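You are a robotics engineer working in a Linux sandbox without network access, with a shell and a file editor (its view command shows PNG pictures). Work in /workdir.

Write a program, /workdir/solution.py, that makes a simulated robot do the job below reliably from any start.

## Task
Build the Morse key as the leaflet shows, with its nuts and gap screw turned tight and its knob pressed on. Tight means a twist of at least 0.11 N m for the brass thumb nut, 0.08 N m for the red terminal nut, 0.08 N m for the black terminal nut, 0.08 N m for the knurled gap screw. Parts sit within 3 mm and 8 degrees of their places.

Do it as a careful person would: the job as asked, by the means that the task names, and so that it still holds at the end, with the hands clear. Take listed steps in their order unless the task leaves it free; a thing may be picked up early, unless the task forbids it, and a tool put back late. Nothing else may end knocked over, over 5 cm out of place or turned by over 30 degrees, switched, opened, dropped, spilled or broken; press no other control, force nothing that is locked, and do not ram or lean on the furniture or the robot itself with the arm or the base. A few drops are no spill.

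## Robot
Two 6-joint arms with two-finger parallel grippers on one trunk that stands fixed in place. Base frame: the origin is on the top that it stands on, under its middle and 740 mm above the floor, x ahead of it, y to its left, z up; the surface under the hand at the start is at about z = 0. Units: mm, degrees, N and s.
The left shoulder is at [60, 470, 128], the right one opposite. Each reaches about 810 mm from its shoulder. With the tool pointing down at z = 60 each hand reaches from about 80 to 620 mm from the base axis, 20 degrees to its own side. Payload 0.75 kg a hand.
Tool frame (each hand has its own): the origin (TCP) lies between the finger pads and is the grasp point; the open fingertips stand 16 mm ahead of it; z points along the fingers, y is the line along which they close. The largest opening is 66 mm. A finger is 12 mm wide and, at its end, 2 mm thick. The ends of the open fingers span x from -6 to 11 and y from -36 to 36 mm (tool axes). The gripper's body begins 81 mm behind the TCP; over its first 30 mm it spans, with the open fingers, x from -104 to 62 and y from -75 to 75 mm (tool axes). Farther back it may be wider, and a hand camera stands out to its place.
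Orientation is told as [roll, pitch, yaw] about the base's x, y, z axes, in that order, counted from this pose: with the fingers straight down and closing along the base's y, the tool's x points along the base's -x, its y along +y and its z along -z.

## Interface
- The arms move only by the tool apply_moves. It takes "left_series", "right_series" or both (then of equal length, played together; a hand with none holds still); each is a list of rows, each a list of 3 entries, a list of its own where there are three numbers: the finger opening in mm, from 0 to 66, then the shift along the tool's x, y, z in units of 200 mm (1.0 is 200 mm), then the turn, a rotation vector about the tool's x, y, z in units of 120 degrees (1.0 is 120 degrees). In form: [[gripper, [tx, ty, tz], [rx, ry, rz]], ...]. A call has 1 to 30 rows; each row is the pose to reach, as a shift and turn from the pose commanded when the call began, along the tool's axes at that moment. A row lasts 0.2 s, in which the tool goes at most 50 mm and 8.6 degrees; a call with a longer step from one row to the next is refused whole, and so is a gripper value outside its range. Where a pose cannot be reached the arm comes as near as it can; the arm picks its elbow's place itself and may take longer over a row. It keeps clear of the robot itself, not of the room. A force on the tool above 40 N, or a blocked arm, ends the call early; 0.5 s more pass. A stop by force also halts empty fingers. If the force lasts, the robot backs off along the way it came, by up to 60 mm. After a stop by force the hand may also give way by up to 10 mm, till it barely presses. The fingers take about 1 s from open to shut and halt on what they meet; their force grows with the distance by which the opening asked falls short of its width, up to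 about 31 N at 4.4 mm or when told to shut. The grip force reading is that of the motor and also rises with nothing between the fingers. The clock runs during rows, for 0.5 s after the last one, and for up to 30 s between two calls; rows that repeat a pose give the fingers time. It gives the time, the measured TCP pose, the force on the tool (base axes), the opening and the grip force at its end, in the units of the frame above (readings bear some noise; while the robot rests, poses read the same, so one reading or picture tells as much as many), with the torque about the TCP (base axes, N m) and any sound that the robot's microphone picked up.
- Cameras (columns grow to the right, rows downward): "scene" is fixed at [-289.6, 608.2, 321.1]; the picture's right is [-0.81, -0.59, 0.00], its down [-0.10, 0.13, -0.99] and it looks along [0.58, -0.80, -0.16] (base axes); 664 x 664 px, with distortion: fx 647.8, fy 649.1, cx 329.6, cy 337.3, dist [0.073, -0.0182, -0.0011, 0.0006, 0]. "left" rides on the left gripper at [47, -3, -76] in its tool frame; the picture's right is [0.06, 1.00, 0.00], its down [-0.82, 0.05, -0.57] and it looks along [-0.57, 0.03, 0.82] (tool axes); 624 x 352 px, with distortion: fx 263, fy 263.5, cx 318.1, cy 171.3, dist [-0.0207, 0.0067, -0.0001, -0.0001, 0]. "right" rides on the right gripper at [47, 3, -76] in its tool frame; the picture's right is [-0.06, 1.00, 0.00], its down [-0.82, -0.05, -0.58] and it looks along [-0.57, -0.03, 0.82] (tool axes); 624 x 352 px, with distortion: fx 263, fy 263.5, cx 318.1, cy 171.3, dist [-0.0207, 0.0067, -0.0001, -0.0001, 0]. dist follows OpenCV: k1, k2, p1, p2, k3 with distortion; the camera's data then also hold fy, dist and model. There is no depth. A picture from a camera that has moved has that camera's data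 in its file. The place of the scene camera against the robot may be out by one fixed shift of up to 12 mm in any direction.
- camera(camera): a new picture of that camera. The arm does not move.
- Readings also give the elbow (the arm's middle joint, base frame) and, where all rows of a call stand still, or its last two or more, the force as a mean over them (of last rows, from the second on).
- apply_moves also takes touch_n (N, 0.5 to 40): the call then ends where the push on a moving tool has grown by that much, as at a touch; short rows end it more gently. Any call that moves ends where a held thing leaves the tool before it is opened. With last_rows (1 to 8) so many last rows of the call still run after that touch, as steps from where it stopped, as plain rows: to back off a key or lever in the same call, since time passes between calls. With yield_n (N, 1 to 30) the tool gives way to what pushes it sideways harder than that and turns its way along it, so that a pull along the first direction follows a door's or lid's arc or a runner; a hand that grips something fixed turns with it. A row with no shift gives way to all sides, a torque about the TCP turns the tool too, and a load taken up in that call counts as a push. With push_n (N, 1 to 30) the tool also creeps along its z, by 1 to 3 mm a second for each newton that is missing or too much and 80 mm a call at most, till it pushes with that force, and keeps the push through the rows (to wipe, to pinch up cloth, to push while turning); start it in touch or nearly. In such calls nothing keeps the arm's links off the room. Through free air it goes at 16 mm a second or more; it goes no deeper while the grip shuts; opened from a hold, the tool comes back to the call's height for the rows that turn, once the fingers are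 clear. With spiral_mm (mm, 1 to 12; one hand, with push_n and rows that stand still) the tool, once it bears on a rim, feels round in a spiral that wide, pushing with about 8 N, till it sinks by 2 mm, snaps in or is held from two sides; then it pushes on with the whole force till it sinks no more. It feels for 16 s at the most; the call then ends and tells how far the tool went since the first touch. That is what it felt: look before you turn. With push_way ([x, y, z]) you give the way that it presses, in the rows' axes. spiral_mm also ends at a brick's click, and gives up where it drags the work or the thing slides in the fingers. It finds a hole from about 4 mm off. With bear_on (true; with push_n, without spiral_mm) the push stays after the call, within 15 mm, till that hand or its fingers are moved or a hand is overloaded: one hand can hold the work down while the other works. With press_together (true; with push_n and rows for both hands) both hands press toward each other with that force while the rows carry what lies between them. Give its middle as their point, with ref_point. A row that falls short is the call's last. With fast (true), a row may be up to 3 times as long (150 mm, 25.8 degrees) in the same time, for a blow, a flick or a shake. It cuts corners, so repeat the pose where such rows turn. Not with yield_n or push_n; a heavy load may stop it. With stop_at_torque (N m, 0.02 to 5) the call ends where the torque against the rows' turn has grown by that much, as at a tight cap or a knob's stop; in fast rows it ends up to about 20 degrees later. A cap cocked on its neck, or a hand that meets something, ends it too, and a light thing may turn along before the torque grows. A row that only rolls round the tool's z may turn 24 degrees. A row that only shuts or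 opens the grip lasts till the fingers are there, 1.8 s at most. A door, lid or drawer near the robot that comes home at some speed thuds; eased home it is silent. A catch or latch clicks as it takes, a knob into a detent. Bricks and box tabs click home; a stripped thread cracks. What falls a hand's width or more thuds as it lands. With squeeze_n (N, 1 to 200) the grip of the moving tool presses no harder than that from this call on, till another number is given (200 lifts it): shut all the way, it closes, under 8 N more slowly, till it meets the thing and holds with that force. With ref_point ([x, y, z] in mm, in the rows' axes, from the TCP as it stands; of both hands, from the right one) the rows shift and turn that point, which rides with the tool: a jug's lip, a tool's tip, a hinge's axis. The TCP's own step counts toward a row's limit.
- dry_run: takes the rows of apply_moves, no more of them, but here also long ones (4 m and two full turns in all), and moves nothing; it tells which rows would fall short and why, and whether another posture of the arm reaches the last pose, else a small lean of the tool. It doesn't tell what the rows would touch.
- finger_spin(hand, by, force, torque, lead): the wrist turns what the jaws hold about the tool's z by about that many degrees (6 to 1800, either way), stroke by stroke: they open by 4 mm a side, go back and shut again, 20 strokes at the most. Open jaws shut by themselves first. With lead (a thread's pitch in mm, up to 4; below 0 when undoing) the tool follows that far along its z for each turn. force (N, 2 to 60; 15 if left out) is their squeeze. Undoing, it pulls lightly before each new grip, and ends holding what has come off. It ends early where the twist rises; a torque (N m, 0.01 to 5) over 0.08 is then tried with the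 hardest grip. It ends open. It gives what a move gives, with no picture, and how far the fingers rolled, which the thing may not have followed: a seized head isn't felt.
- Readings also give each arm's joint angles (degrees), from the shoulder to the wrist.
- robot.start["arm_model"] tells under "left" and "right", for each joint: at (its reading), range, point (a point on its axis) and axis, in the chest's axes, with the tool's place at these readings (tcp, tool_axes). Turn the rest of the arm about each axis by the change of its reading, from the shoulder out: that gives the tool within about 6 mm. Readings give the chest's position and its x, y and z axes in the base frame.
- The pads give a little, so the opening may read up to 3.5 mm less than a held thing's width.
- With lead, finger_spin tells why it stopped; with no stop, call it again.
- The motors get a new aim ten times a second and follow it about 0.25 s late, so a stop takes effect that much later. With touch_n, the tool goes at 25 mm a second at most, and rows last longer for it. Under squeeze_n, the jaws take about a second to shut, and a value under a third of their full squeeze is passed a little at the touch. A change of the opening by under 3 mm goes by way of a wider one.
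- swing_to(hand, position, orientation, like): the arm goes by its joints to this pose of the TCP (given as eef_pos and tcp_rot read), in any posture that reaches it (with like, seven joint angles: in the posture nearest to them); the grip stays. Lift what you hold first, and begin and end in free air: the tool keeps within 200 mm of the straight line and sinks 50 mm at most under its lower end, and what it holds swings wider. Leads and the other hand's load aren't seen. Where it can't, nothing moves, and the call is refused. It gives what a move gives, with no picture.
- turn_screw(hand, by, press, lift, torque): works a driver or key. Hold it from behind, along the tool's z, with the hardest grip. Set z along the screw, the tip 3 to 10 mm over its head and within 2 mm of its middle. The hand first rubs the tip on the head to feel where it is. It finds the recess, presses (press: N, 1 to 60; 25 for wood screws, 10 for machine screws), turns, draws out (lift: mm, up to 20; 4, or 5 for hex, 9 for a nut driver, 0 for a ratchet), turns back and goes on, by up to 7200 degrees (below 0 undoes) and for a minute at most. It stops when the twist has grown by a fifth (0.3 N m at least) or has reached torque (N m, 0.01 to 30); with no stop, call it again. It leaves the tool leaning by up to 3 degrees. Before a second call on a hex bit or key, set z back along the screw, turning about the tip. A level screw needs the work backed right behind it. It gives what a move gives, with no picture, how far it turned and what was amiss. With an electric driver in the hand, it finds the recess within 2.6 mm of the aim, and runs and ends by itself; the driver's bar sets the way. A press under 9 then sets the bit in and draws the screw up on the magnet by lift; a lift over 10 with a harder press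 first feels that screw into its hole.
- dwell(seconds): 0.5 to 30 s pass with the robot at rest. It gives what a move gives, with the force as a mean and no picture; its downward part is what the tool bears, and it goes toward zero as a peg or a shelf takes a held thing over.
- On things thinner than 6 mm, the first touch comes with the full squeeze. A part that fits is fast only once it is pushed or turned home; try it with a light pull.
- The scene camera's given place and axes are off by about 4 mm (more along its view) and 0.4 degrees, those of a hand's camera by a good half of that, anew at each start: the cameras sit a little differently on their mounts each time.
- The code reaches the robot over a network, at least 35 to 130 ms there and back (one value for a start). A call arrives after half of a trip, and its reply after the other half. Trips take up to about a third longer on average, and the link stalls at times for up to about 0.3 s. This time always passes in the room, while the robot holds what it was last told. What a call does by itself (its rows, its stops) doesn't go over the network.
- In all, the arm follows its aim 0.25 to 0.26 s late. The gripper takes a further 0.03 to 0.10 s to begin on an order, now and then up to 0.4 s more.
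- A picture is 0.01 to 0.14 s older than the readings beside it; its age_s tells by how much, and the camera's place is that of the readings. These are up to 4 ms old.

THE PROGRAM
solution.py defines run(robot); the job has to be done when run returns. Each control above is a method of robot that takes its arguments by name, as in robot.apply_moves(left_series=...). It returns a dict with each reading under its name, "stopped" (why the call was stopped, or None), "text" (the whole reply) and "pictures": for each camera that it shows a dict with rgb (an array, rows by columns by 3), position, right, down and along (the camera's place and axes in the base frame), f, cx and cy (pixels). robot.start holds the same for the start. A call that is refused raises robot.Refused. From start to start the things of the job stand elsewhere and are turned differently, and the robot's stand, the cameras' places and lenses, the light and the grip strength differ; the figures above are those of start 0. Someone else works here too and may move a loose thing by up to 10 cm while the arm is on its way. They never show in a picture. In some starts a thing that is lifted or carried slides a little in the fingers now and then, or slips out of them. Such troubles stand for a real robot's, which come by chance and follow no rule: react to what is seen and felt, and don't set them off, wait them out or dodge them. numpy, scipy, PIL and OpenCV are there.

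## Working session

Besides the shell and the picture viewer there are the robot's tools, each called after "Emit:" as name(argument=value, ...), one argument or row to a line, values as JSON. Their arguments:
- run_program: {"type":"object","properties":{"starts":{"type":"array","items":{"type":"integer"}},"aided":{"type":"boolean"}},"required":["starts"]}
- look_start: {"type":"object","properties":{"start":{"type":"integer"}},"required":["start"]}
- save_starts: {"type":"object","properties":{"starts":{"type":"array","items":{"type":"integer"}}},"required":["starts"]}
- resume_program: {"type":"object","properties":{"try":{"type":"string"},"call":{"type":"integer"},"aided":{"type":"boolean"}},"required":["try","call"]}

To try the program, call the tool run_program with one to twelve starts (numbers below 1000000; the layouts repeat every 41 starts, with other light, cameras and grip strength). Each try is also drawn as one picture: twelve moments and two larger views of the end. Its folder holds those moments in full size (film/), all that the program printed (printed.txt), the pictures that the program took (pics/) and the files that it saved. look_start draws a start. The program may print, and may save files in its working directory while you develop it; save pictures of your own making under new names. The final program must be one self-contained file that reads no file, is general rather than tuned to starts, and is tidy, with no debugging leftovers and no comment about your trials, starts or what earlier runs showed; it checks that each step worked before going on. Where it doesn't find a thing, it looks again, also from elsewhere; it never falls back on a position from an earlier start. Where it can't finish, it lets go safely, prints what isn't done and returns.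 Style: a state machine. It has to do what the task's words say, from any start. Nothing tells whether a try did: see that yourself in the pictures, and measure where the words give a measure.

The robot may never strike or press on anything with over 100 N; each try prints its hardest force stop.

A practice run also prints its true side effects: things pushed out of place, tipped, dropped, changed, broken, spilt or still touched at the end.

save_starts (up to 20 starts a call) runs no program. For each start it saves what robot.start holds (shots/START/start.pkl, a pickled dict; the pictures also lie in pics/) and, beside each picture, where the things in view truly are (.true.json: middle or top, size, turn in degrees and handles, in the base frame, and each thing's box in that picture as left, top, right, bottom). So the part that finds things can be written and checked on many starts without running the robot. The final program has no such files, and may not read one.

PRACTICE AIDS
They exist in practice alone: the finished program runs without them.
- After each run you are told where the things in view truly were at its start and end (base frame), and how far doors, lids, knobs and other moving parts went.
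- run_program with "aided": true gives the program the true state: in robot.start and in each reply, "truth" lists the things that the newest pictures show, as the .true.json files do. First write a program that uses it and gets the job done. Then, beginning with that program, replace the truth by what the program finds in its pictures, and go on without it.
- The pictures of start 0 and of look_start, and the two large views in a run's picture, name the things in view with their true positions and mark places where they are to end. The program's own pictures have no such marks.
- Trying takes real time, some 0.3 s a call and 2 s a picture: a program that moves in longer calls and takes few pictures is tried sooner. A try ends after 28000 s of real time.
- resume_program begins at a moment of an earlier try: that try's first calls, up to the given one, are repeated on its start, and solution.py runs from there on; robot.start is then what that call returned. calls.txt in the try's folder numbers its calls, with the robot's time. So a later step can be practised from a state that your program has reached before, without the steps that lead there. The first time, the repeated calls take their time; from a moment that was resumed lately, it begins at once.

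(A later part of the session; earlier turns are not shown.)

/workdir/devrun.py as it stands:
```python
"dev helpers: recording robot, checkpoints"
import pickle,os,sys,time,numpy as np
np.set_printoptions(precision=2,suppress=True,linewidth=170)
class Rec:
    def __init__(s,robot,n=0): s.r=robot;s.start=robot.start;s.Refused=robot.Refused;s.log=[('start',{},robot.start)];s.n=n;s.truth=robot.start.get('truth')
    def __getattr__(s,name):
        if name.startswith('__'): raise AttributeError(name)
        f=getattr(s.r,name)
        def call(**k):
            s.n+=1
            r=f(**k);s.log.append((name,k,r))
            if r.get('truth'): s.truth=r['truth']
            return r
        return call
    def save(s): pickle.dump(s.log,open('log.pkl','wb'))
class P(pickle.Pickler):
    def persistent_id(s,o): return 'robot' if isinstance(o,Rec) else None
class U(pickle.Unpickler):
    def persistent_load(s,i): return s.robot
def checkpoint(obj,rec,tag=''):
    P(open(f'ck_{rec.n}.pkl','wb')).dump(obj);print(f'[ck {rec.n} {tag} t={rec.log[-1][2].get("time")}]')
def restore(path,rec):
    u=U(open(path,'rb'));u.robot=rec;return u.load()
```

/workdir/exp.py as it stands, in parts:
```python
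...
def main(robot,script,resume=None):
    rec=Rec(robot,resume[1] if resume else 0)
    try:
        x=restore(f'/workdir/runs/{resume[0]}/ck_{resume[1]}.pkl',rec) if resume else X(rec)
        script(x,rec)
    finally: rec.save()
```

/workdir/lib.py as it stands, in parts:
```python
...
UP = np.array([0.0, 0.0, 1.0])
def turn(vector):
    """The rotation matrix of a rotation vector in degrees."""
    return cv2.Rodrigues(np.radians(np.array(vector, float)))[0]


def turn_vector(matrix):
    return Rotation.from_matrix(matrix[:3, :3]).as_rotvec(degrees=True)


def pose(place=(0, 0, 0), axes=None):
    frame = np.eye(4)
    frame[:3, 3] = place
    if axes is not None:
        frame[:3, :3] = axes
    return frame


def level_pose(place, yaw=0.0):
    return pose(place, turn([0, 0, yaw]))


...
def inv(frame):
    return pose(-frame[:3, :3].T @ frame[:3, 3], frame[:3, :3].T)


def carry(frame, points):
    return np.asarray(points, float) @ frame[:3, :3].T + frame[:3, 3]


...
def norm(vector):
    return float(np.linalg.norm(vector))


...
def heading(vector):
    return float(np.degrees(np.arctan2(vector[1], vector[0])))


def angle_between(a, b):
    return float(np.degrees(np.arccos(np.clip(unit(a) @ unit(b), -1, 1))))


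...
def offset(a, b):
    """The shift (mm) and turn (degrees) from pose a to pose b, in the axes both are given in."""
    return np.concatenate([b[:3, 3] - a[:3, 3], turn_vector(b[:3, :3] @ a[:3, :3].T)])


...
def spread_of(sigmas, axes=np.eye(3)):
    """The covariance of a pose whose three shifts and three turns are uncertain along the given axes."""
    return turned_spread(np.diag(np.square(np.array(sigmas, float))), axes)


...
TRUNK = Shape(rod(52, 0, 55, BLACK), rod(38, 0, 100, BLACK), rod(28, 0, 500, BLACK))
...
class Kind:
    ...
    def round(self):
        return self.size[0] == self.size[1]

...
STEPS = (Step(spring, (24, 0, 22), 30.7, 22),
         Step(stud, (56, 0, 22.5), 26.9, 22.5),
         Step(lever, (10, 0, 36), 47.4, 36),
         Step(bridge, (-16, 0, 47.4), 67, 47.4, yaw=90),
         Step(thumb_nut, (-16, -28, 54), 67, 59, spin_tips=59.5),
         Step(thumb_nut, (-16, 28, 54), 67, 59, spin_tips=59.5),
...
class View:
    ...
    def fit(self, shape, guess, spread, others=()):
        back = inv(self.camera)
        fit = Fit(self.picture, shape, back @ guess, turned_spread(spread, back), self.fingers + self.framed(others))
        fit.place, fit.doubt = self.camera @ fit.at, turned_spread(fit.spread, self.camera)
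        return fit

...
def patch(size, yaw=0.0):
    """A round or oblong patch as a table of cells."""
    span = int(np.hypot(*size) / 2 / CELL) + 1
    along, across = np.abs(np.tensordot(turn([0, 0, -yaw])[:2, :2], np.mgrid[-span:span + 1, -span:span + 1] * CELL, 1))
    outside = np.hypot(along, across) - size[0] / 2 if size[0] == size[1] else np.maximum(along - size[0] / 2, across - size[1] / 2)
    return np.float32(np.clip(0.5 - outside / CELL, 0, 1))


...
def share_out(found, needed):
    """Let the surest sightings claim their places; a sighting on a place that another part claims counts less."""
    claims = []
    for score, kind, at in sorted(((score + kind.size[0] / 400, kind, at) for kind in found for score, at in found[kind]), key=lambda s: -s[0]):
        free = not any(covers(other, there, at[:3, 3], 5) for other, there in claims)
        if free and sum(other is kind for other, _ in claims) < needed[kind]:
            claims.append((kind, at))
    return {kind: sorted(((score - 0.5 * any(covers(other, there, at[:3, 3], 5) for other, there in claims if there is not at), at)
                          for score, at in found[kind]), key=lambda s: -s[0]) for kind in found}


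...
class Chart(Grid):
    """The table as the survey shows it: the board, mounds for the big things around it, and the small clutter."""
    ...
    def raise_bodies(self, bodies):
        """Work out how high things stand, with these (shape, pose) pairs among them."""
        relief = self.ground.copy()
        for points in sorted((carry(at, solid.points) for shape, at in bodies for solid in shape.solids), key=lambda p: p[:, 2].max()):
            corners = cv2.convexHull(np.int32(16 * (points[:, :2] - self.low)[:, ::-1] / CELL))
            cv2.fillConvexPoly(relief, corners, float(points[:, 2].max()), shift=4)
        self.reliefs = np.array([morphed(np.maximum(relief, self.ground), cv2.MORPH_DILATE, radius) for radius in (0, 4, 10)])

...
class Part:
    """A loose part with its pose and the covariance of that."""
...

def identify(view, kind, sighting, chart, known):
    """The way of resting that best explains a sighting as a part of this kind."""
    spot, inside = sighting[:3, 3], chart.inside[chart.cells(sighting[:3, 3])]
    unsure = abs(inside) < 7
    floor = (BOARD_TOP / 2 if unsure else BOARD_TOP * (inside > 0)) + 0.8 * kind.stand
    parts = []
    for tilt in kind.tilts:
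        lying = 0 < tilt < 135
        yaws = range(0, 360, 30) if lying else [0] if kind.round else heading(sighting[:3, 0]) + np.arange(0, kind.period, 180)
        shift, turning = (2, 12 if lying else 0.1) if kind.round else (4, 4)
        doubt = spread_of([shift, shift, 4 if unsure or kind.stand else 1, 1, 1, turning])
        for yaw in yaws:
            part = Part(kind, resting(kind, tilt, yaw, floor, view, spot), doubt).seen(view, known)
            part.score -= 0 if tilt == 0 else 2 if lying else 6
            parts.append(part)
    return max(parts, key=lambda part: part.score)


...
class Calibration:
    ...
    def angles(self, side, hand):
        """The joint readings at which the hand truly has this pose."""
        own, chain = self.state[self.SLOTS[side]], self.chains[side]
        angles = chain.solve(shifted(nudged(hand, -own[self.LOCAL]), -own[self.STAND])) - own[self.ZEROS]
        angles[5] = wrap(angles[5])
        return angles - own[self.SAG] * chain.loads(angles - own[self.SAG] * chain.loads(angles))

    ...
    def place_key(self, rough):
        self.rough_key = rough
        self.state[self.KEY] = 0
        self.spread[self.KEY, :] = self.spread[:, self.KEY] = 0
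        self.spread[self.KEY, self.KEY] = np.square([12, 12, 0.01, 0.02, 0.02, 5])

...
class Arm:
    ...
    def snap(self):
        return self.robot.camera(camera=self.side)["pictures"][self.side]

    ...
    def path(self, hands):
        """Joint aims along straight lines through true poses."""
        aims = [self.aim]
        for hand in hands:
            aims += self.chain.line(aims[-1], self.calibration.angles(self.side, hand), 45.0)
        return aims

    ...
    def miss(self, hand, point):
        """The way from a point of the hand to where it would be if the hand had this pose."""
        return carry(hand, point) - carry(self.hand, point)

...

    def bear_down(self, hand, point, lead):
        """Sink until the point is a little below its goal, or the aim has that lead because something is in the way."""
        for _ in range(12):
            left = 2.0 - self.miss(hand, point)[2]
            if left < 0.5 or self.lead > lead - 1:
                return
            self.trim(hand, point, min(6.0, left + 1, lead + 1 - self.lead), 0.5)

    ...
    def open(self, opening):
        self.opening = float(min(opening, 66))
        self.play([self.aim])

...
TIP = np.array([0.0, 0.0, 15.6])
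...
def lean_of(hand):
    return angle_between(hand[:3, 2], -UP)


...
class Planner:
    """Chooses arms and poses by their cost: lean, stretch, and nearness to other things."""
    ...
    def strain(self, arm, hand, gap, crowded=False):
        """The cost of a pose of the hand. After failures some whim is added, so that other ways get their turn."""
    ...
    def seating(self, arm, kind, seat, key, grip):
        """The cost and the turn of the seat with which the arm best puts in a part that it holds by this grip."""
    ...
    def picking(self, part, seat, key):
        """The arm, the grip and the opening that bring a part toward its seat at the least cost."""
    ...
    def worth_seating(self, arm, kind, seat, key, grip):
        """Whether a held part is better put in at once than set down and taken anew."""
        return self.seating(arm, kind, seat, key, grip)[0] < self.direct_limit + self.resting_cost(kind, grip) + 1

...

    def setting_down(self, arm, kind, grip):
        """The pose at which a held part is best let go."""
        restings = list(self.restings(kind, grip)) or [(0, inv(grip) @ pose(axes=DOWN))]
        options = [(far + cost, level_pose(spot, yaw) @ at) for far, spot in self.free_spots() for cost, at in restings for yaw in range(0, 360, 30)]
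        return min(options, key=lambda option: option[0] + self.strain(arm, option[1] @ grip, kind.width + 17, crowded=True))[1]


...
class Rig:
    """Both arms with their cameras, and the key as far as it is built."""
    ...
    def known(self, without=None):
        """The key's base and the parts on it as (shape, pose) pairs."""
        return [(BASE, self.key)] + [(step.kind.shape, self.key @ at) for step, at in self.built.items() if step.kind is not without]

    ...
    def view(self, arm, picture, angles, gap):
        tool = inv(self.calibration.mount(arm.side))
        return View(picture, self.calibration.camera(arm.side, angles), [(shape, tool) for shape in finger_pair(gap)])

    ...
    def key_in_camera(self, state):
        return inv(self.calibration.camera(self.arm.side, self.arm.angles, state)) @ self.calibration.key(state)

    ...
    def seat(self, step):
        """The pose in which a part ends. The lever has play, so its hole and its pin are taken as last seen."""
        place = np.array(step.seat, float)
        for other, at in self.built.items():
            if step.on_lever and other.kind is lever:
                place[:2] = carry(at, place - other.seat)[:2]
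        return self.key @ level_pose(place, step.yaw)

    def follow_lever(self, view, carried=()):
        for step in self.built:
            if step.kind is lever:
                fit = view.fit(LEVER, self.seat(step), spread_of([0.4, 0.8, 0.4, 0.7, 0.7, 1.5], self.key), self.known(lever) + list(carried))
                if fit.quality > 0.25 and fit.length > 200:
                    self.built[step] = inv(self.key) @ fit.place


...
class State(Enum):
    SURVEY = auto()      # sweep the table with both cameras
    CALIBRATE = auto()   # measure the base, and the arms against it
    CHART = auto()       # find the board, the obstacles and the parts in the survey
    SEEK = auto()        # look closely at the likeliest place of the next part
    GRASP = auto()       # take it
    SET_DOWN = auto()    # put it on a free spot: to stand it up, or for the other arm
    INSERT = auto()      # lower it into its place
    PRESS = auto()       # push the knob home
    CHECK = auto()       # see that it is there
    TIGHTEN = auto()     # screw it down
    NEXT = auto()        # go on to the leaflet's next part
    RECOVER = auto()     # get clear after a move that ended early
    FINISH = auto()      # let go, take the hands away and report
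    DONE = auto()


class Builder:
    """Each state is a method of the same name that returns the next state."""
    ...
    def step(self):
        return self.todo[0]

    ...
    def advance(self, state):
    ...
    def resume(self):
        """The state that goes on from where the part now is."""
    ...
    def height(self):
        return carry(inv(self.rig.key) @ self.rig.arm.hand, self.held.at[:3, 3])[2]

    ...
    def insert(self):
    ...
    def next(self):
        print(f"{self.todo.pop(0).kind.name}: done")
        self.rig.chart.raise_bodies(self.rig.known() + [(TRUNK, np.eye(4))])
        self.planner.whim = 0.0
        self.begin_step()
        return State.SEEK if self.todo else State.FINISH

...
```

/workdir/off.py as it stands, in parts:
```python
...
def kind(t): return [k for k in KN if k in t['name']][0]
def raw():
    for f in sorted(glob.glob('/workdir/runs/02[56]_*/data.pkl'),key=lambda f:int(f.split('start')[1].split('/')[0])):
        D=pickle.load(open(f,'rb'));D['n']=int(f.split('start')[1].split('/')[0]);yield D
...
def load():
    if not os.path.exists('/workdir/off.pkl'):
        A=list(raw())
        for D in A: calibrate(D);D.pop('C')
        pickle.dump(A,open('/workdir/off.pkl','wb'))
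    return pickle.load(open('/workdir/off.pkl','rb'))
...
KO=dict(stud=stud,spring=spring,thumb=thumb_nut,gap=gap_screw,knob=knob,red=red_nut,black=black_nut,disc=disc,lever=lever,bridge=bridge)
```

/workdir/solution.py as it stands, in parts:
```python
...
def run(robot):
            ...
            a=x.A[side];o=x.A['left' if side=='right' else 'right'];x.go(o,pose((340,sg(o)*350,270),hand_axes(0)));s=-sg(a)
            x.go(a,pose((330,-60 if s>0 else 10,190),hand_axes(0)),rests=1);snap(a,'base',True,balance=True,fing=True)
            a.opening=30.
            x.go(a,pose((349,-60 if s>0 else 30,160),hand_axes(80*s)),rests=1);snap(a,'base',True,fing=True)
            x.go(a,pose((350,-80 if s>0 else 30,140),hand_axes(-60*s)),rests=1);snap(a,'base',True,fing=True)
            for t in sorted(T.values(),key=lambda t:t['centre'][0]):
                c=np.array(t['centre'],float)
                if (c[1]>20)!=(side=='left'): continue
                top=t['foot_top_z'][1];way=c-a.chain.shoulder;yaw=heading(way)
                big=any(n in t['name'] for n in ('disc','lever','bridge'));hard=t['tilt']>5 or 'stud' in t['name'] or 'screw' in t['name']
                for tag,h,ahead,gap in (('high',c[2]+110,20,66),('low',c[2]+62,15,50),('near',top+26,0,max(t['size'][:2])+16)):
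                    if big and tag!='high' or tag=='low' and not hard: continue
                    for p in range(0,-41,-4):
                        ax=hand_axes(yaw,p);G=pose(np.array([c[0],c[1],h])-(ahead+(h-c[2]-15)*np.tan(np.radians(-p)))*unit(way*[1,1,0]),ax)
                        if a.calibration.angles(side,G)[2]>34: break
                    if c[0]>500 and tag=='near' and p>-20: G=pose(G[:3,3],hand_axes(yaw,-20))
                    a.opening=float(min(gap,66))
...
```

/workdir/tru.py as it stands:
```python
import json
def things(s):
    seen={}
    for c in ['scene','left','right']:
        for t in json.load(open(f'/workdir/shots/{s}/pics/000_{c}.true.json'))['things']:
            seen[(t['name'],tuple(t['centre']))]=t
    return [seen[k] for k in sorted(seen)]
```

```bash
cd /workdir && wc -l src/* | tr '\n' ' '
cat > dv.py <<'E'
"dev wrapper: logs, overlays, checkpoints"
import sys,os,pickle,time,traceback,zlib
sys.path.insert(0,'/workdir')
import lib
from lib import *
from devrun import Rec,P,U
np.set_printoptions(precision=1,suppress=True,linewidth=200)
KN=dict(stud=stud,spring=spring,thumb=thumb_nut,gap=gap_screw,knob=knob,red=red_nut,black=black_nut,disc=disc,lever=lever,bridge=bridge)
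G=dict(rec=None,b=None,outs=[],pic=None,quiet=0)
def log(*a): print(*a,flush=True)
def truth(kind,near):
    T=G['rec'].truth
    if not T: return ''
    T=T['things'] if isinstance(T,dict) else T
    T=[t for t in T if any(k in t['name'] and K is kind for k,K in KN.items()) and 'morse' not in t['name']]
    if not T: return 'true:none'
    t=min(T,key=lambda t:norm(np.array(t['centre'][:2])-near[:2]));return f"true {t['centre']} z0 {t['foot_top_z'][0]} tilt {t['tilt']} yaw {t['yaw']}"
def flush():
    if G['pic'] is not None:
        n,p=G['pic'];im=cv2.resize(np.uint8(p.rgb.clip(0,255)),None,fx=2,fy=2,interpolation=cv2.INTER_CUBIC)
        for o,c in G['outs']:
            for x,y in o.pixels*2+.5: cv2.circle(im,(int(round(x)),int(round(y))),0,c,-1)
        cv2.imwrite(f'v{n:04d}.jpg',im[...,::-1],[1,92])
    G['pic']=None;G['outs']=[]
def hook(cls,name):
    def deco(f):
        old=getattr(cls,name);setattr(cls,name,lambda *a,**k:f(old,*a,**k))
    return deco
@hook(Rig,'picture')
def _(old,s):
    flush();p=old(s);G['pic']=(G['rec'].n,p);return p
@hook(Rig,'fit_key')
def _(old,s,p,*a):
    at=s.key_in_camera(s.calibration.state);f=old(s,p,*a)
    if f.length: G['outs'].append((f.outline,(0,255,255)));log(f'  [{G["rec"].n}] base q{f.quality:.2f} n{f.length:.0f}',offset(at,f.at)[:3],a[1:] or '')
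    return f
@hook(View,'fit')
def _(old,s,shape,*a):
    f=old(s,shape,*a);G['last']=f
    if f.length and not G['quiet']: G['outs'].append((f.outline,(255,0,255)))
    return f
@hook(Part,'seen')
def _(old,s,view,known):
    p=old(s,view,known)
    if not G['quiet']:
        o=inv(G['b'].rig.key)@p.at;c=carry(p.at,[0,0,np.ptp(p.kind.shape.points[:,2])/2])
        log(f'  [{G["rec"].n}] seen s{p.score:.0f} q{G["last"].quality:.2f} d',offset(s.at,p.at)[:5],'c',c,f'tilt {p.tilt:.0f}',('key '+str(o[:3,3])) if abs(o[0,3])<100 and abs(o[1,3])<46 else '',truth(p.kind,c))
    return p
@hook(lib,'identify')
def _(old,view,kind,*a):
    G['quiet']+=1;p=old(view,kind,*a);G['quiet']-=1;c=carry(p.at,[0,0,np.ptp(kind.shape.points[:,2])/2])
    log(f'  [{G["rec"].n}] identify {kind.name} s{p.score:.0f} c',c,f'tilt {p.tilt:.0f} head {heading(p.at[:3,2] if p.tilt>45 else p.at[:3,0]):.0f}',truth(kind,c))
    f=view.fit(*p.body,spread_of([.01]*6),a[-1]);return p
@hook(Rig,'follow_lever')
def _(old,s,*a):
    G['last']=None;old(s,*a)
    for st,at in s.built.items():
        if st.kind is lever: log(f'  lever q{G["last"].quality:.2f} n{G["last"].length:.0f}',at[:3,3],turn_vector(at))
@hook(Planner,'picking')
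def _(old,s,part,*a):
    t=time.process_time();arm,grip,op=r=old(s,part,*a)
    if arm: h=part.at@grip;log(f'  plan {arm.side} yaw {heading(-h[:3,0]):.0f} lean {lean_of(h):.0f} grip {lean_of(grip):.0f} open {op:.0f} cost {s.strain(arm,h,op,True):.1f} joints',arm.calibration.angles(arm.side,h).round(),f'{time.process_time()-t:.1f}s')
    return r
@hook(Planner,'setting_down')
def _(old,s,arm,kind,grip):
    at=old(s,arm,kind,grip);h=at@grip;log('  set down at',at[:3,3],f'tilt {angle_between(at[:3,2],UP):.0f} lean {lean_of(h):.0f} cost {s.strain(arm,h,kind.width+17,True):.1f}',arm.calibration.angles(arm.side,h).round());return at
def short(a): return f"F{np.array(a.reply[a.side+'_ft_force'])} lead {a.lead:.1f}"
for nm in('settle','bear_down'):
    @hook(Arm,nm)
    def _(old,s,hand,point,*a,nm=nm):
        n=G['rec'].n;old(s,hand,point,*a);log(f'  [{G["rec"].n}] {nm} x{G["rec"].n-n} miss',s.miss(hand,point),offset(s.hand,hand)[3:],short(s))
@hook(Arm,'stir')
def _(old,s,p,r): old(s,p,r);log(f'  stir {r} h {G["b"].height():.1f}',short(s))
@hook(Arm,'shut')
def _(old,s,q): old(s,q);log(f'  [{G["rec"].n}] shut gap {s.gap}')
@hook(Arm,'roll')
def _(old,s,to,*a,**k):
    r=old(s,to,*a,**k)
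    if k: log(f'  [{G["rec"].n}] roll {k["stop_at_torque"]} stop {r} at {s.angles[5]:.0f} gap {s.gap} Tz {G["rec"].log[-2 if r else -1][2][s.side+"_wrist_torque"][2]} tips',carry(inv(G['b'].rig.key)@s.hand,TIP))
    return r
@hook(Arm,'note')
def _(old,s,reply):
    for l in reply.get('text','').splitlines():
        if 'heard' in l: log('  ##',l)
    return old(s,reply)
def now(): return next((r['time'] for _,_,r in reversed(G['rec'].log) if r.get('time') is not None),0)
def main(robot,resume=None,patch=None,until=None):
    out=sys.stdout;sys.stdout=open('log.txt','w');rec=G['rec']=Rec(robot,resume[1] if resume else 0);trail=[]
    try:
        if resume:
            u=U(open(f'/workdir/runs/{resume[0]}/ck_{resume[1]}.pkl','rb'));u.robot=rec;b,state=u.load();b.refused=robot.Refused
        else: b,state=Builder(rec),State.SURVEY
        G['b']=b
        if patch: state=patch(b,state) or state
        while state is not State.DONE:
            name=b.step.kind.name if b.todo else '-'
            log(f'[{rec.n}] t={now():.0f} {name}: {state.name}');trail.append(name.split()[0][:3].upper()+':' if state is State.SEEK and b.states==0 else '');trail.append(state.name[:3].lower()+' ' if state.name not in('NEXT',) else '')
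            if state.name in('SEEK','INSERT','TIGHTEN','SET_DOWN','CHECK') and b.planner:
                keep=b.shots,b.refused;b.shots,b.refused=[],None;save(b,state,rec.n);b.shots,b.refused=keep
            if state is State.SURVEY or state is State.CHART: pass
            state=b.advance(state)
            if state is State.SEEK and b.states<4 and b.shots and not b.built: log('  sightings',{k.name[:9]:[(round(s,2),*a[:2,3].astype(int).tolist()) for s,a in v[:2]] for k,v in b.sightings.items()})
            if until and until(b,state): break
    except Exception: traceback.print_exc(file=sys.stdout);traceback.print_exc(file=out)
    finally:
        flush();sys.stdout=out
        for _,_,r in rec.log[1:]: r.pop('truth',None) if 'pictures' not in r else None
        rec.save();print(''.join(trail).replace('see gra ins che ','ok ').replace('tig che ','T ')[-600:],f't={now():.0f} left {len(b.todo)}')
class PP(P):
    def persistent_id(s,o):
        if isinstance(o,Rec): return 'robot'
        if isinstance(o,Step): return ('step',STEPS.index(o))
        if isinstance(o,Kind): return ('kind',[k for k,v in vars(lib).items() if v is o][0])
def persistent_load(s,i): return s.robot if i=='robot' else STEPS[i[1]] if i[0]=='step' else getattr(lib,i[1])
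U.persistent_load=persistent_load
def save(b,state,n):
    ch=b.rig.chart;PP(open(f'ck_{n}.pkl','wb')).dump((b,state))
E
cat > t6.py <<'E'
"planner on all layouts"
from off import *
import tru,time,sys
from multiprocessing import Pool
A=load();D=A[0];KEY=level_pose((349,-60,9),-90)
class R: start=D['start'];Refused=Exception
rig=Rig(R);rig.calibration.place_key(KEY);V=[view(v) for v in D['views'] if v['tag']=='survey'];C=Chart(V)
def one(s):
    T=[t for t in tru.things(s) if any(k in t['name'] for k in KN) and 'morse' not in t['name']];rig.built={};out=f'{s}:'
    for st in STEPS:
        C.clutter[:]=0;c=[t for t in T if KO[kind(t)] is st.kind]
        if c:
            t=c[0];T.remove(t)
            for o in T+[dict(centre=[345,-212],size=[18,18])]: C.clutter[np.all(np.abs(C.places-o['centre'][:2])<np.array(o['size'][1::-1])/2,axis=2)]=1
            C.raise_bodies(rig.known()+[(TRUNK,np.eye(4))]);PL=Planner(rig.arms,C);K=st.kind
            W=pose(axes=turn([0,0,t['yaw']+(90 if 0<t['tilt']<135 else 0)])@turn([0,t['tilt'],0]));W[:3,3]=t['centre']-W[:3,2]*np.ptp(K.shape.points[:,2])/2
            if not t['tilt']: W[2,3]=t['foot_top_z'][0]
            if K.round or s==0:
                t0=time.time();arm,g,op=PL.picking(Part(K,W,None),rig.seat(st),KEY)
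                if arm is None: out+=f' {kind(t)}:NONE'
                else:
                    h=W@g;d=PL.worth_seating(arm,K,rig.seat(st),KEY,g);c1=PL.strain(arm,h,op,True);c2=PL.seating(arm,K,rig.seat(st),KEY,g)[0]
                    if not d: at=PL.setting_down(arm,K,g);c2=PL.strain(arm,at@g,K.width+17,True)
                    if not d or c1+c2>2.5 or s==0: out+=f" {kind(t)}{tuple(int(v) for v in t['centre'][:2])}".replace(', ',',')+f"{'t%d'%t['tilt'] if t['tilt'] else ''}:{arm.side[0]}{lean_of(h):.0f}{'n' if op<K.width+12 else ''}/{c1:.1f}"+(f">{c2:.1f}" if d else f">down{angle_between(at[:3,2],UP):.0f},{lean_of(at@g):.0f}/{c2:.1f}")+(f'[{time.time()-t0:.0f}s]' if s==0 else '')
        rig.built[st]=inv(KEY)@rig.seat(st)
    return out
for o in Pool(2).imap(one,eval(sys.argv[1])): print(o,flush=True)
E
export OMP_NUM_THREADS=1 OPENBLAS_NUM_THREADS=1; time python3 t6.py '[0,1,3,6,10,11]'
```

```text
   10 src/00_head.py    96 src/10_geom.py    74 src/20_shapes.py    53 src/25_models.py    70 src/27_kinds.py    24 src/28_palette.py   163 src/30_sight.py   104 src/35_fit.py   144 src/37_chart.py    97 src/38_rest.py   161 src/40_chain.py   180 src/45_arm.py   136 src/50_plan.py   170 src/60_rig.py   385 src/70_machine.py  1867 total 0: spring(353,84):r12/0.4>0.5[1s] stud(217,-4):r0/0.0>-0.3[0s] lever(484,-64):r6/0.0>0.4[0s] bridge(419,126):l6/0.0>0.5[0s] thumb(128,-58):r0/0.0>-0.1[0s] thumb(200,-172)t90:r36/1.5>down18,36/1.4[0s] gap(397,-237):r0/0.0>-0.3[0s] disc(444,-239):r0/0.0>-0.4[0s] knob(518,-260):r0/0.0>-0.4[0s] black(267,-15):l0/0.0>-0.2[0s] red(549,-126)t89:r7/0.1>down90,6/0.0[0s]
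1: stud(192,5)t180:l36/1.5>down102,42/2.0
3: thumb(547,112)t90:l12/0.2>down90,12/0.2
6: black(379,-369)t89:r7/0.1>down90,6/0.0
10:
11: spring(543,-32):r24n/2.0>1.9
real	0m14.872s
user	0m26.680s
sys	0m0.559s
```

```bash
cd /workdir && export OMP_NUM_THREADS=1 OPENBLAS_NUM_THREADS=1; python3 t6.py 'range(2,41)' | grep -v ':$'; cat > solution.py <<'E'
import sys;sys.path.insert(0,'/workdir')
import dv
def run(robot): dv.main(robot)
E
```

```text
3: thumb(547,112)t90:l12/0.2>down90,12/0.2
6: black(379,-369)t89:r7/0.1>down90,6/0.0
11: spring(543,-32):r24n/2.0>1.9
13: stud(548,-70)t90:r12n/2.4>down90,12/0.2
14: thumb(270,238)t90:l0/0.1>down90,0/0.0
18: knob(407,-433)t73:r37/1.7>down5,31/1.1 red(193,-224)t90:r36/1.5>down20,34/1.3
23: thumb(202,-110)t90:r24/1.5>down18,48/2.6
26: knob(169,-333)t175:r37/1.5>down86,52/3.0
36: black(279,-369)t90:r6/0.1>down90,6/0.0
38: red(370,-368)t89:r35/1.5>down20,34/1.3
40: black(189,-284)t90:r36/1.5>down20,34/1.3
```

Emit:
run_program(
  starts=[15,38],
  aided=true,
)

```text
start 15: the program ran to its end; ended at 45 s after 36 calls; force stops 0; side effects: none; picture: runs/027_start15/film.png
truly, at the start (base frame, mm): contact stud middle [268.0, -8.0, 16.0], turned -15.0 degrees; coil spring middle [194.0, -31.0, 7.0], turned -8.0 degrees; key lever middle [484.0, -64.0, 32.0], turned -90.0 degrees; bearing bridge middle [419.0, 126.0, 22.0], turned -90.0 degrees; finger disc middle [444.0, -239.0, 21.0], turned -90.0 degrees; brass thumb nut middle [284.0, 246.0, 7.0], turned 172.0 degrees; brass thumb nut middle [428.0, -84.0, 16.0], turned 88.0 degrees; knurled gap screw middle [170.0, -84.0, 16.0], turned 67.0 degrees; key knob middle [255.0, -110.0, 23.0], turned 163.0 degrees; red terminal nut middle [198.0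, -302.0, 9.0], turned -144.0 degrees; black terminal nut middle [513.0, -268.0, 18.0], turned -137.0 degrees; key base middle [349.0, -60.0, 43.0], turned -90.0 degrees; green work board middle [374.0, -64.0, 14.0], turned -90.0 degrees; green t-shirt middle [328.0, -518.0, 42.0]; morse key leaflet middle [661.0, -128.0, 133.0], turned -90.0 degrees; orange t-shirt middle [278.0, 398.0, 51.0]
truly, at the end (base frame, mm): contact stud middle [268.0, -8.0, 16.0], turned -15.0 degrees; coil spring middle [194.0, -31.0, 7.0], turned -8.0 degrees; key lever middle [484.0, -64.0, 32.0], turned -90.0 degrees; bearing bridge middle [419.0, 126.0, 22.0], turned -90.0 degrees; finger disc middle [444.0, -239.0, 21.0], turned -90.0 degrees; brass thumb nut middle [284.0, 246.0, 7.0], turned 172.0 degrees; brass thumb nut middle [428.0, -84.0, 16.0], turned 88.0 degrees; knurled gap screw middle [170.0, -84.0, 16.0], turned 67.0 degrees; key knob middle [255.0, -110.0, 23.0], turned 163.0 degrees; red terminal nut middle [198.0, -302.0, 9.0], turned -144.0 degrees; black terminal nut middle [513.0, -268.0, 18.0], turned -137.0 degrees; key base middle [349.0, -60.0, 43.0], turned -90.0 degrees; green work board middle [374.0, -64.0, 14.0], turned -90.0 degrees; green t-shirt middle [328.0, -518.0, 42.0]; morse key leaflet middle [661.0, -128.0, 133.0], turned -90.0 degrees; orange t-shirt middle [278.0, 398.0, 51.0]
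Traceback (most recent call last):
  File "/workdir/dv.py", line 102, in main
    if state is State.SEEK and b.states<4 and b.shots and not b.built: log('  sightings',{k.name[:9]:[(round(s,2),*a[:2,3].astype(int).tolist()) for s,a in v[:2]] for k,v in b.sightings.items()})
                                                              ^^^^^^^
AttributeError: 'Builder' object has no attribute 'built'
sur cal cha  t=45 left 11

start 38: the program ran to its end; ended at 45 s after 36 calls; force stops 0; side effects: none; picture: runs/027_start38/film.png
truly, at the start (base frame, mm): coil spring middle [195.0, -7.0, 7.0], turned -166.0 degrees; key lever middle [484.0, -64.0, 32.0], turned -90.0 degrees; bearing bridge middle [419.0, 126.0, 22.0], turned -90.0 degrees; finger disc middle [444.0, -239.0, 21.0], turned -90.0 degrees; brass thumb nut middle [417.0, 190.0, 16.0], turned -12.0 degrees; brass thumb nut middle [469.0, 63.0, 16.0], turned -104.0 degrees; knurled gap screw middle [276.0, -73.0, 25.0], turned -118.0 degrees; key knob middle [198.0, -240.0, 14.0], turned 78.0 degrees; red terminal nut middle [370.0, -368.0, 9.0], turned -3.0 degrees; black terminal nut middle [276.0, -347.0, 18.0], turned -149.0 degrees; orange t-shirt middle [278.0, 398.0, 51.0]; green t-shirt middle [329.0, -518.0, 42.0]; folded blue t-shirt middle [582.0, 387.0, 29.0], turned -89.0 degrees; folded blue t-shirt middle [588.0, 394.0, 10.0], turned -91.0 degrees; grey caddy middle [319.0, 688.0, 21.0], turned -90.0 degrees; key base middle [349.0, -60.0, 43.0], turned -90.0 degrees
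truly, at the end (base frame, mm): contact stud middle [111.0, -63.0, 7.0], turned 31.0 degrees; coil spring middle [195.0, -7.0, 7.0], turned -166.0 degrees; key lever middle [484.0, -64.0, 32.0], turned -90.0 degrees; bearing bridge middle [419.0, 126.0, 22.0], turned -90.0 degrees; finger disc middle [444.0, -239.0, 21.0], turned -90.0 degrees; brass thumb nut middle [417.0, 190.0, 16.0], turned -12.0 degrees; brass thumb nut middle [469.0, 63.0, 16.0], turned -104.0 degrees; knurled gap screw middle [276.0, -73.0, 25.0], turned -118.0 degrees; red terminal nut middle [370.0, -368.0, 9.0], turned -3.0 degrees; key base middle [349.0, -60.0, 43.0], turned -90.0 degrees; green work board middle [374.0, -64.0, 14.0], turned -90.0 degrees; green t-shirt middle [329.0, -518.0, 42.0]; morse key leaflet middle [665.0, -61.0, 133.0], turned -92.0 degrees; orange t-shirt middle [278.0, 398.0, 51.0]
Traceback (most recent call last):
  File "/workdir/dv.py", line 102, in main
    if state is State.SEEK and b.states<4 and b.shots and not b.built: log('  sightings',{k.name[:9]:[(round(s,2),*a[:2,3].astype(int).tolist()) for s,a in v[:2]] for k,v in b.sightings.items()})
                                                              ^^^^^^^
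AttributeError: 'Builder' object has no attribute 'built'
sur cal cha  t=45 left 11
```

```bash
cd /workdir && sed -i 's/and not b.built: log/and not b.rig.built: log/' dv.py && cat runs/027_start15/log.txt runs/027_start38/log.txt | cut -c1-160 | grep -v 'File\|\^\|Trace\|if state\|Attr'
```

```text
[0] t=0 coil spring: SURVEY
[22] t=16 coil spring: CALIBRATE
  [25] base q0.32 n1277 [40.7 -8.7 -7.4] 
  [25] base q0.66 n1317 [ 8.6 -7.8 -7. ] 
  [25] base q0.66 n1317 [ 8.6 -7.8 -7. ] 
  [27] base q0.53 n1133 [-0.3 -0.5  0.7] 
  [29] base q0.69 n1102 [-0.1 -0.5  0.2] 
  [32] base q0.50 n1184 [ 6.1 15.9  9.5] 
  [34] base q0.62 n1203 [0.5 0.7 0.1] 
  [36] base q0.53 n1322 [ 0.1 -0.6  0.7] 
[36] t=45 coil spring: CHART
[0] t=0 coil spring: SURVEY
[22] t=16 coil spring: CALIBRATE
  [25] base q0.25 n1320 [28.5  1.3  6.5] 
  [25] base q0.57 n1308 [-3.3  2.3  3.8] 
  [25] base q0.57 n1308 [-3.3  2.3  3.8] 
  [27] base q0.56 n1060 [ 0.1 -0.1  0.2] 
  [29] base q0.57 n1184 [0.5 0.2 0.3] 
  [32] base q0.51 n1296 [10.5  0.2 -1.1] 
  [34] base q0.62 n1162 [-0.2 -3.2 -1.1] 
  [36] base q0.56 n1245 [-2.7 -0.1  0.8] 
[36] t=45 coil spring: CHART
```

Emit:
run_program(
  starts=[15,38],
  aided=true,
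)

```text
start 15: the program ran to its end; ended at 1311 s after 897 calls; force stops 0; side effects: none; picture: runs/028_start15/film.png
truly, at the start (base frame, mm): contact stud middle [268.0, -8.0, 16.0], turned -15.0 degrees; coil spring middle [194.0, -31.0, 7.0], turned -8.0 degrees; key lever middle [484.0, -64.0, 32.0], turned -90.0 degrees; bearing bridge middle [419.0, 126.0, 22.0], turned -90.0 degrees; finger disc middle [444.0, -239.0, 21.0], turned -90.0 degrees; brass thumb nut middle [284.0, 246.0, 7.0], turned 172.0 degrees; brass thumb nut middle [428.0, -84.0, 16.0], turned 88.0 degrees; knurled gap screw middle [170.0, -84.0, 16.0], turned 67.0 degrees; key knob middle [255.0, -110.0, 23.0], turned 163.0 degrees; red terminal nut middle [198.0, -302.0, 9.0], turned -144.0 degrees; black terminal nut middle [513.0, -268.0, 18.0], turned -137.0 degrees; key base middle [349.0, -60.0, 43.0], turned -90.0 degrees; green work board middle [374.0, -64.0, 14.0], turned -90.0 degrees; green t-shirt middle [328.0, -518.0, 42.0]; morse key leaflet middle [661.0, -128.0, 133.0], turned -90.0 degrees; orange t-shirt middle [278.0, 398.0, 51.0]
truly, at the end (base frame, mm): contact stud middle [348.0, -116.0, 38.0], turned 46.0 degrees; key lever middle [347.0, -69.0, 58.0], turned -89.0 degrees; bearing bridge middle [346.0, -44.0, 60.0], turned -178.0 degrees; finger disc middle [347.0, -130.0, 57.0], turned 1.0 degrees; brass thumb nut middle [374.0, -43.0, 70.0], turned 31.0 degrees; brass thumb nut middle [318.0, -45.0, 70.0], turned 73.0 degrees; knurled gap screw middle [346.0, -8.0, 55.0], turned -41.0 degrees; key knob middle [347.0, -130.0, 74.0], turned -113.0 degrees; red terminal nut middle [312.0, 23.0, 46.0], turned -36.0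 degrees; black terminal nut middle [376.0, 25.0, 46.0], turned 71.0 degrees; orange t-shirt middle [278.0, 398.0, 51.0]; green t-shirt middle [328.0, -518.0, 42.0]; folded blue t-shirt middle [583.0, 387.0, 29.0], turned -89.0 degrees; key base middle [347.0, -60.0, 43.0], turned -88.0 degrees; green work board middle [374.0, -64.0, 14.0], turned -90.0 degrees; morse key leaflet middle [661.0, -128.0, 133.0], turned -90.0 degrees
sur cal cha see see gra see see rec see see see sur cha ok CON:ok LEV:ok BRI:ok BRA:ok T BRA:ok T GAP:ok T FIN:ok KNO:see gra ins pre rec che BLA:ok T T RED:ok T fin  t=1311 left 0

start 38: the program ran to its end; ended at 1444 s after 988 calls; force stops 0; side effects: none; picture: runs/028_start38/film.png
truly, at the start (base frame, mm): coil spring middle [195.0, -7.0, 7.0], turned -166.0 degrees; key lever middle [484.0, -64.0, 32.0], turned -90.0 degrees; bearing bridge middle [419.0, 126.0, 22.0], turned -90.0 degrees; finger disc middle [444.0, -239.0, 21.0], turned -90.0 degrees; brass thumb nut middle [417.0, 190.0, 16.0], turned -12.0 degrees; brass thumb nut middle [469.0, 63.0, 16.0], turned -104.0 degrees; knurled gap screw middle [276.0, -73.0, 25.0], turned -118.0 degrees; key knob middle [198.0, -240.0, 14.0], turned 78.0 degrees; red terminal nut middle [370.0, -368.0, 9.0], turned -3.0 degrees; black terminal nut middle [276.0, -347.0, 18.0], turned -149.0 degrees; orange t-shirt middle [278.0, 398.0, 51.0]; green t-shirt middle [329.0, -518.0, 42.0]; folded blue t-shirt middle [582.0, 387.0, 29.0], turned -89.0 degrees; folded blue t-shirt middle [588.0, 394.0, 10.0], turned -91.0 degrees; grey caddy middle [319.0, 688.0, 21.0], turned -90.0 degrees; key base middle [349.0, -60.0, 43.0], turned -90.0 degrees
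truly, at the end (base frame, mm): contact stud middle [348.0, -115.0, 38.0], turned 107.0 degrees; key lever middle [346.0, -69.0, 58.0], turned -89.0 degrees; bearing bridge middle [346.0, -43.0, 60.0], turned 2.0 degrees; finger disc middle [347.0, -130.0, 57.0], turned -1.0 degrees; brass thumb nut middle [318.0, -44.0, 70.0], turned 27.0 degrees; brass thumb nut middle [373.0, -42.0, 70.0], turned -76.0 degrees; knurled gap screw middle [345.0, -8.0, 55.0], turned 154.0 degrees; key knob middle [347.0, -130.0, 74.0], turned -180.0 degrees; red terminal nut middle [311.0, 23.0, 46.0], turned -83.0 degrees; black terminal nut middle [375.0, 26.0, 46.0], turned 145.0 degrees; orange t-shirt middle [278.0, 398.0, 51.0]; green t-shirt middle [329.0, -518.0, 42.0]; folded blue t-shirt middle [582.0, 387.0, 29.0], turned -89.0 degrees; folded blue t-shirt middle [588.0, 394.0, 10.0], turned -91.0 degrees; key base middle [346.0, -59.0, 43.0], turned -88.0 degrees; green work board middle [374.0, -64.0, 14.0], turned -90.0 degrees
sur cal cha see rec see see see see see sur cha ok CON:see gra see sur cha ok LEV:see gra ins ins che BRI:ok BRA:ok T BRA:ok T GAP:ok T FIN:ok KNO:see gra ins pre che BLA:ok T T T RED:see gra set see gra set ok T fin  t=1444 left 0
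```

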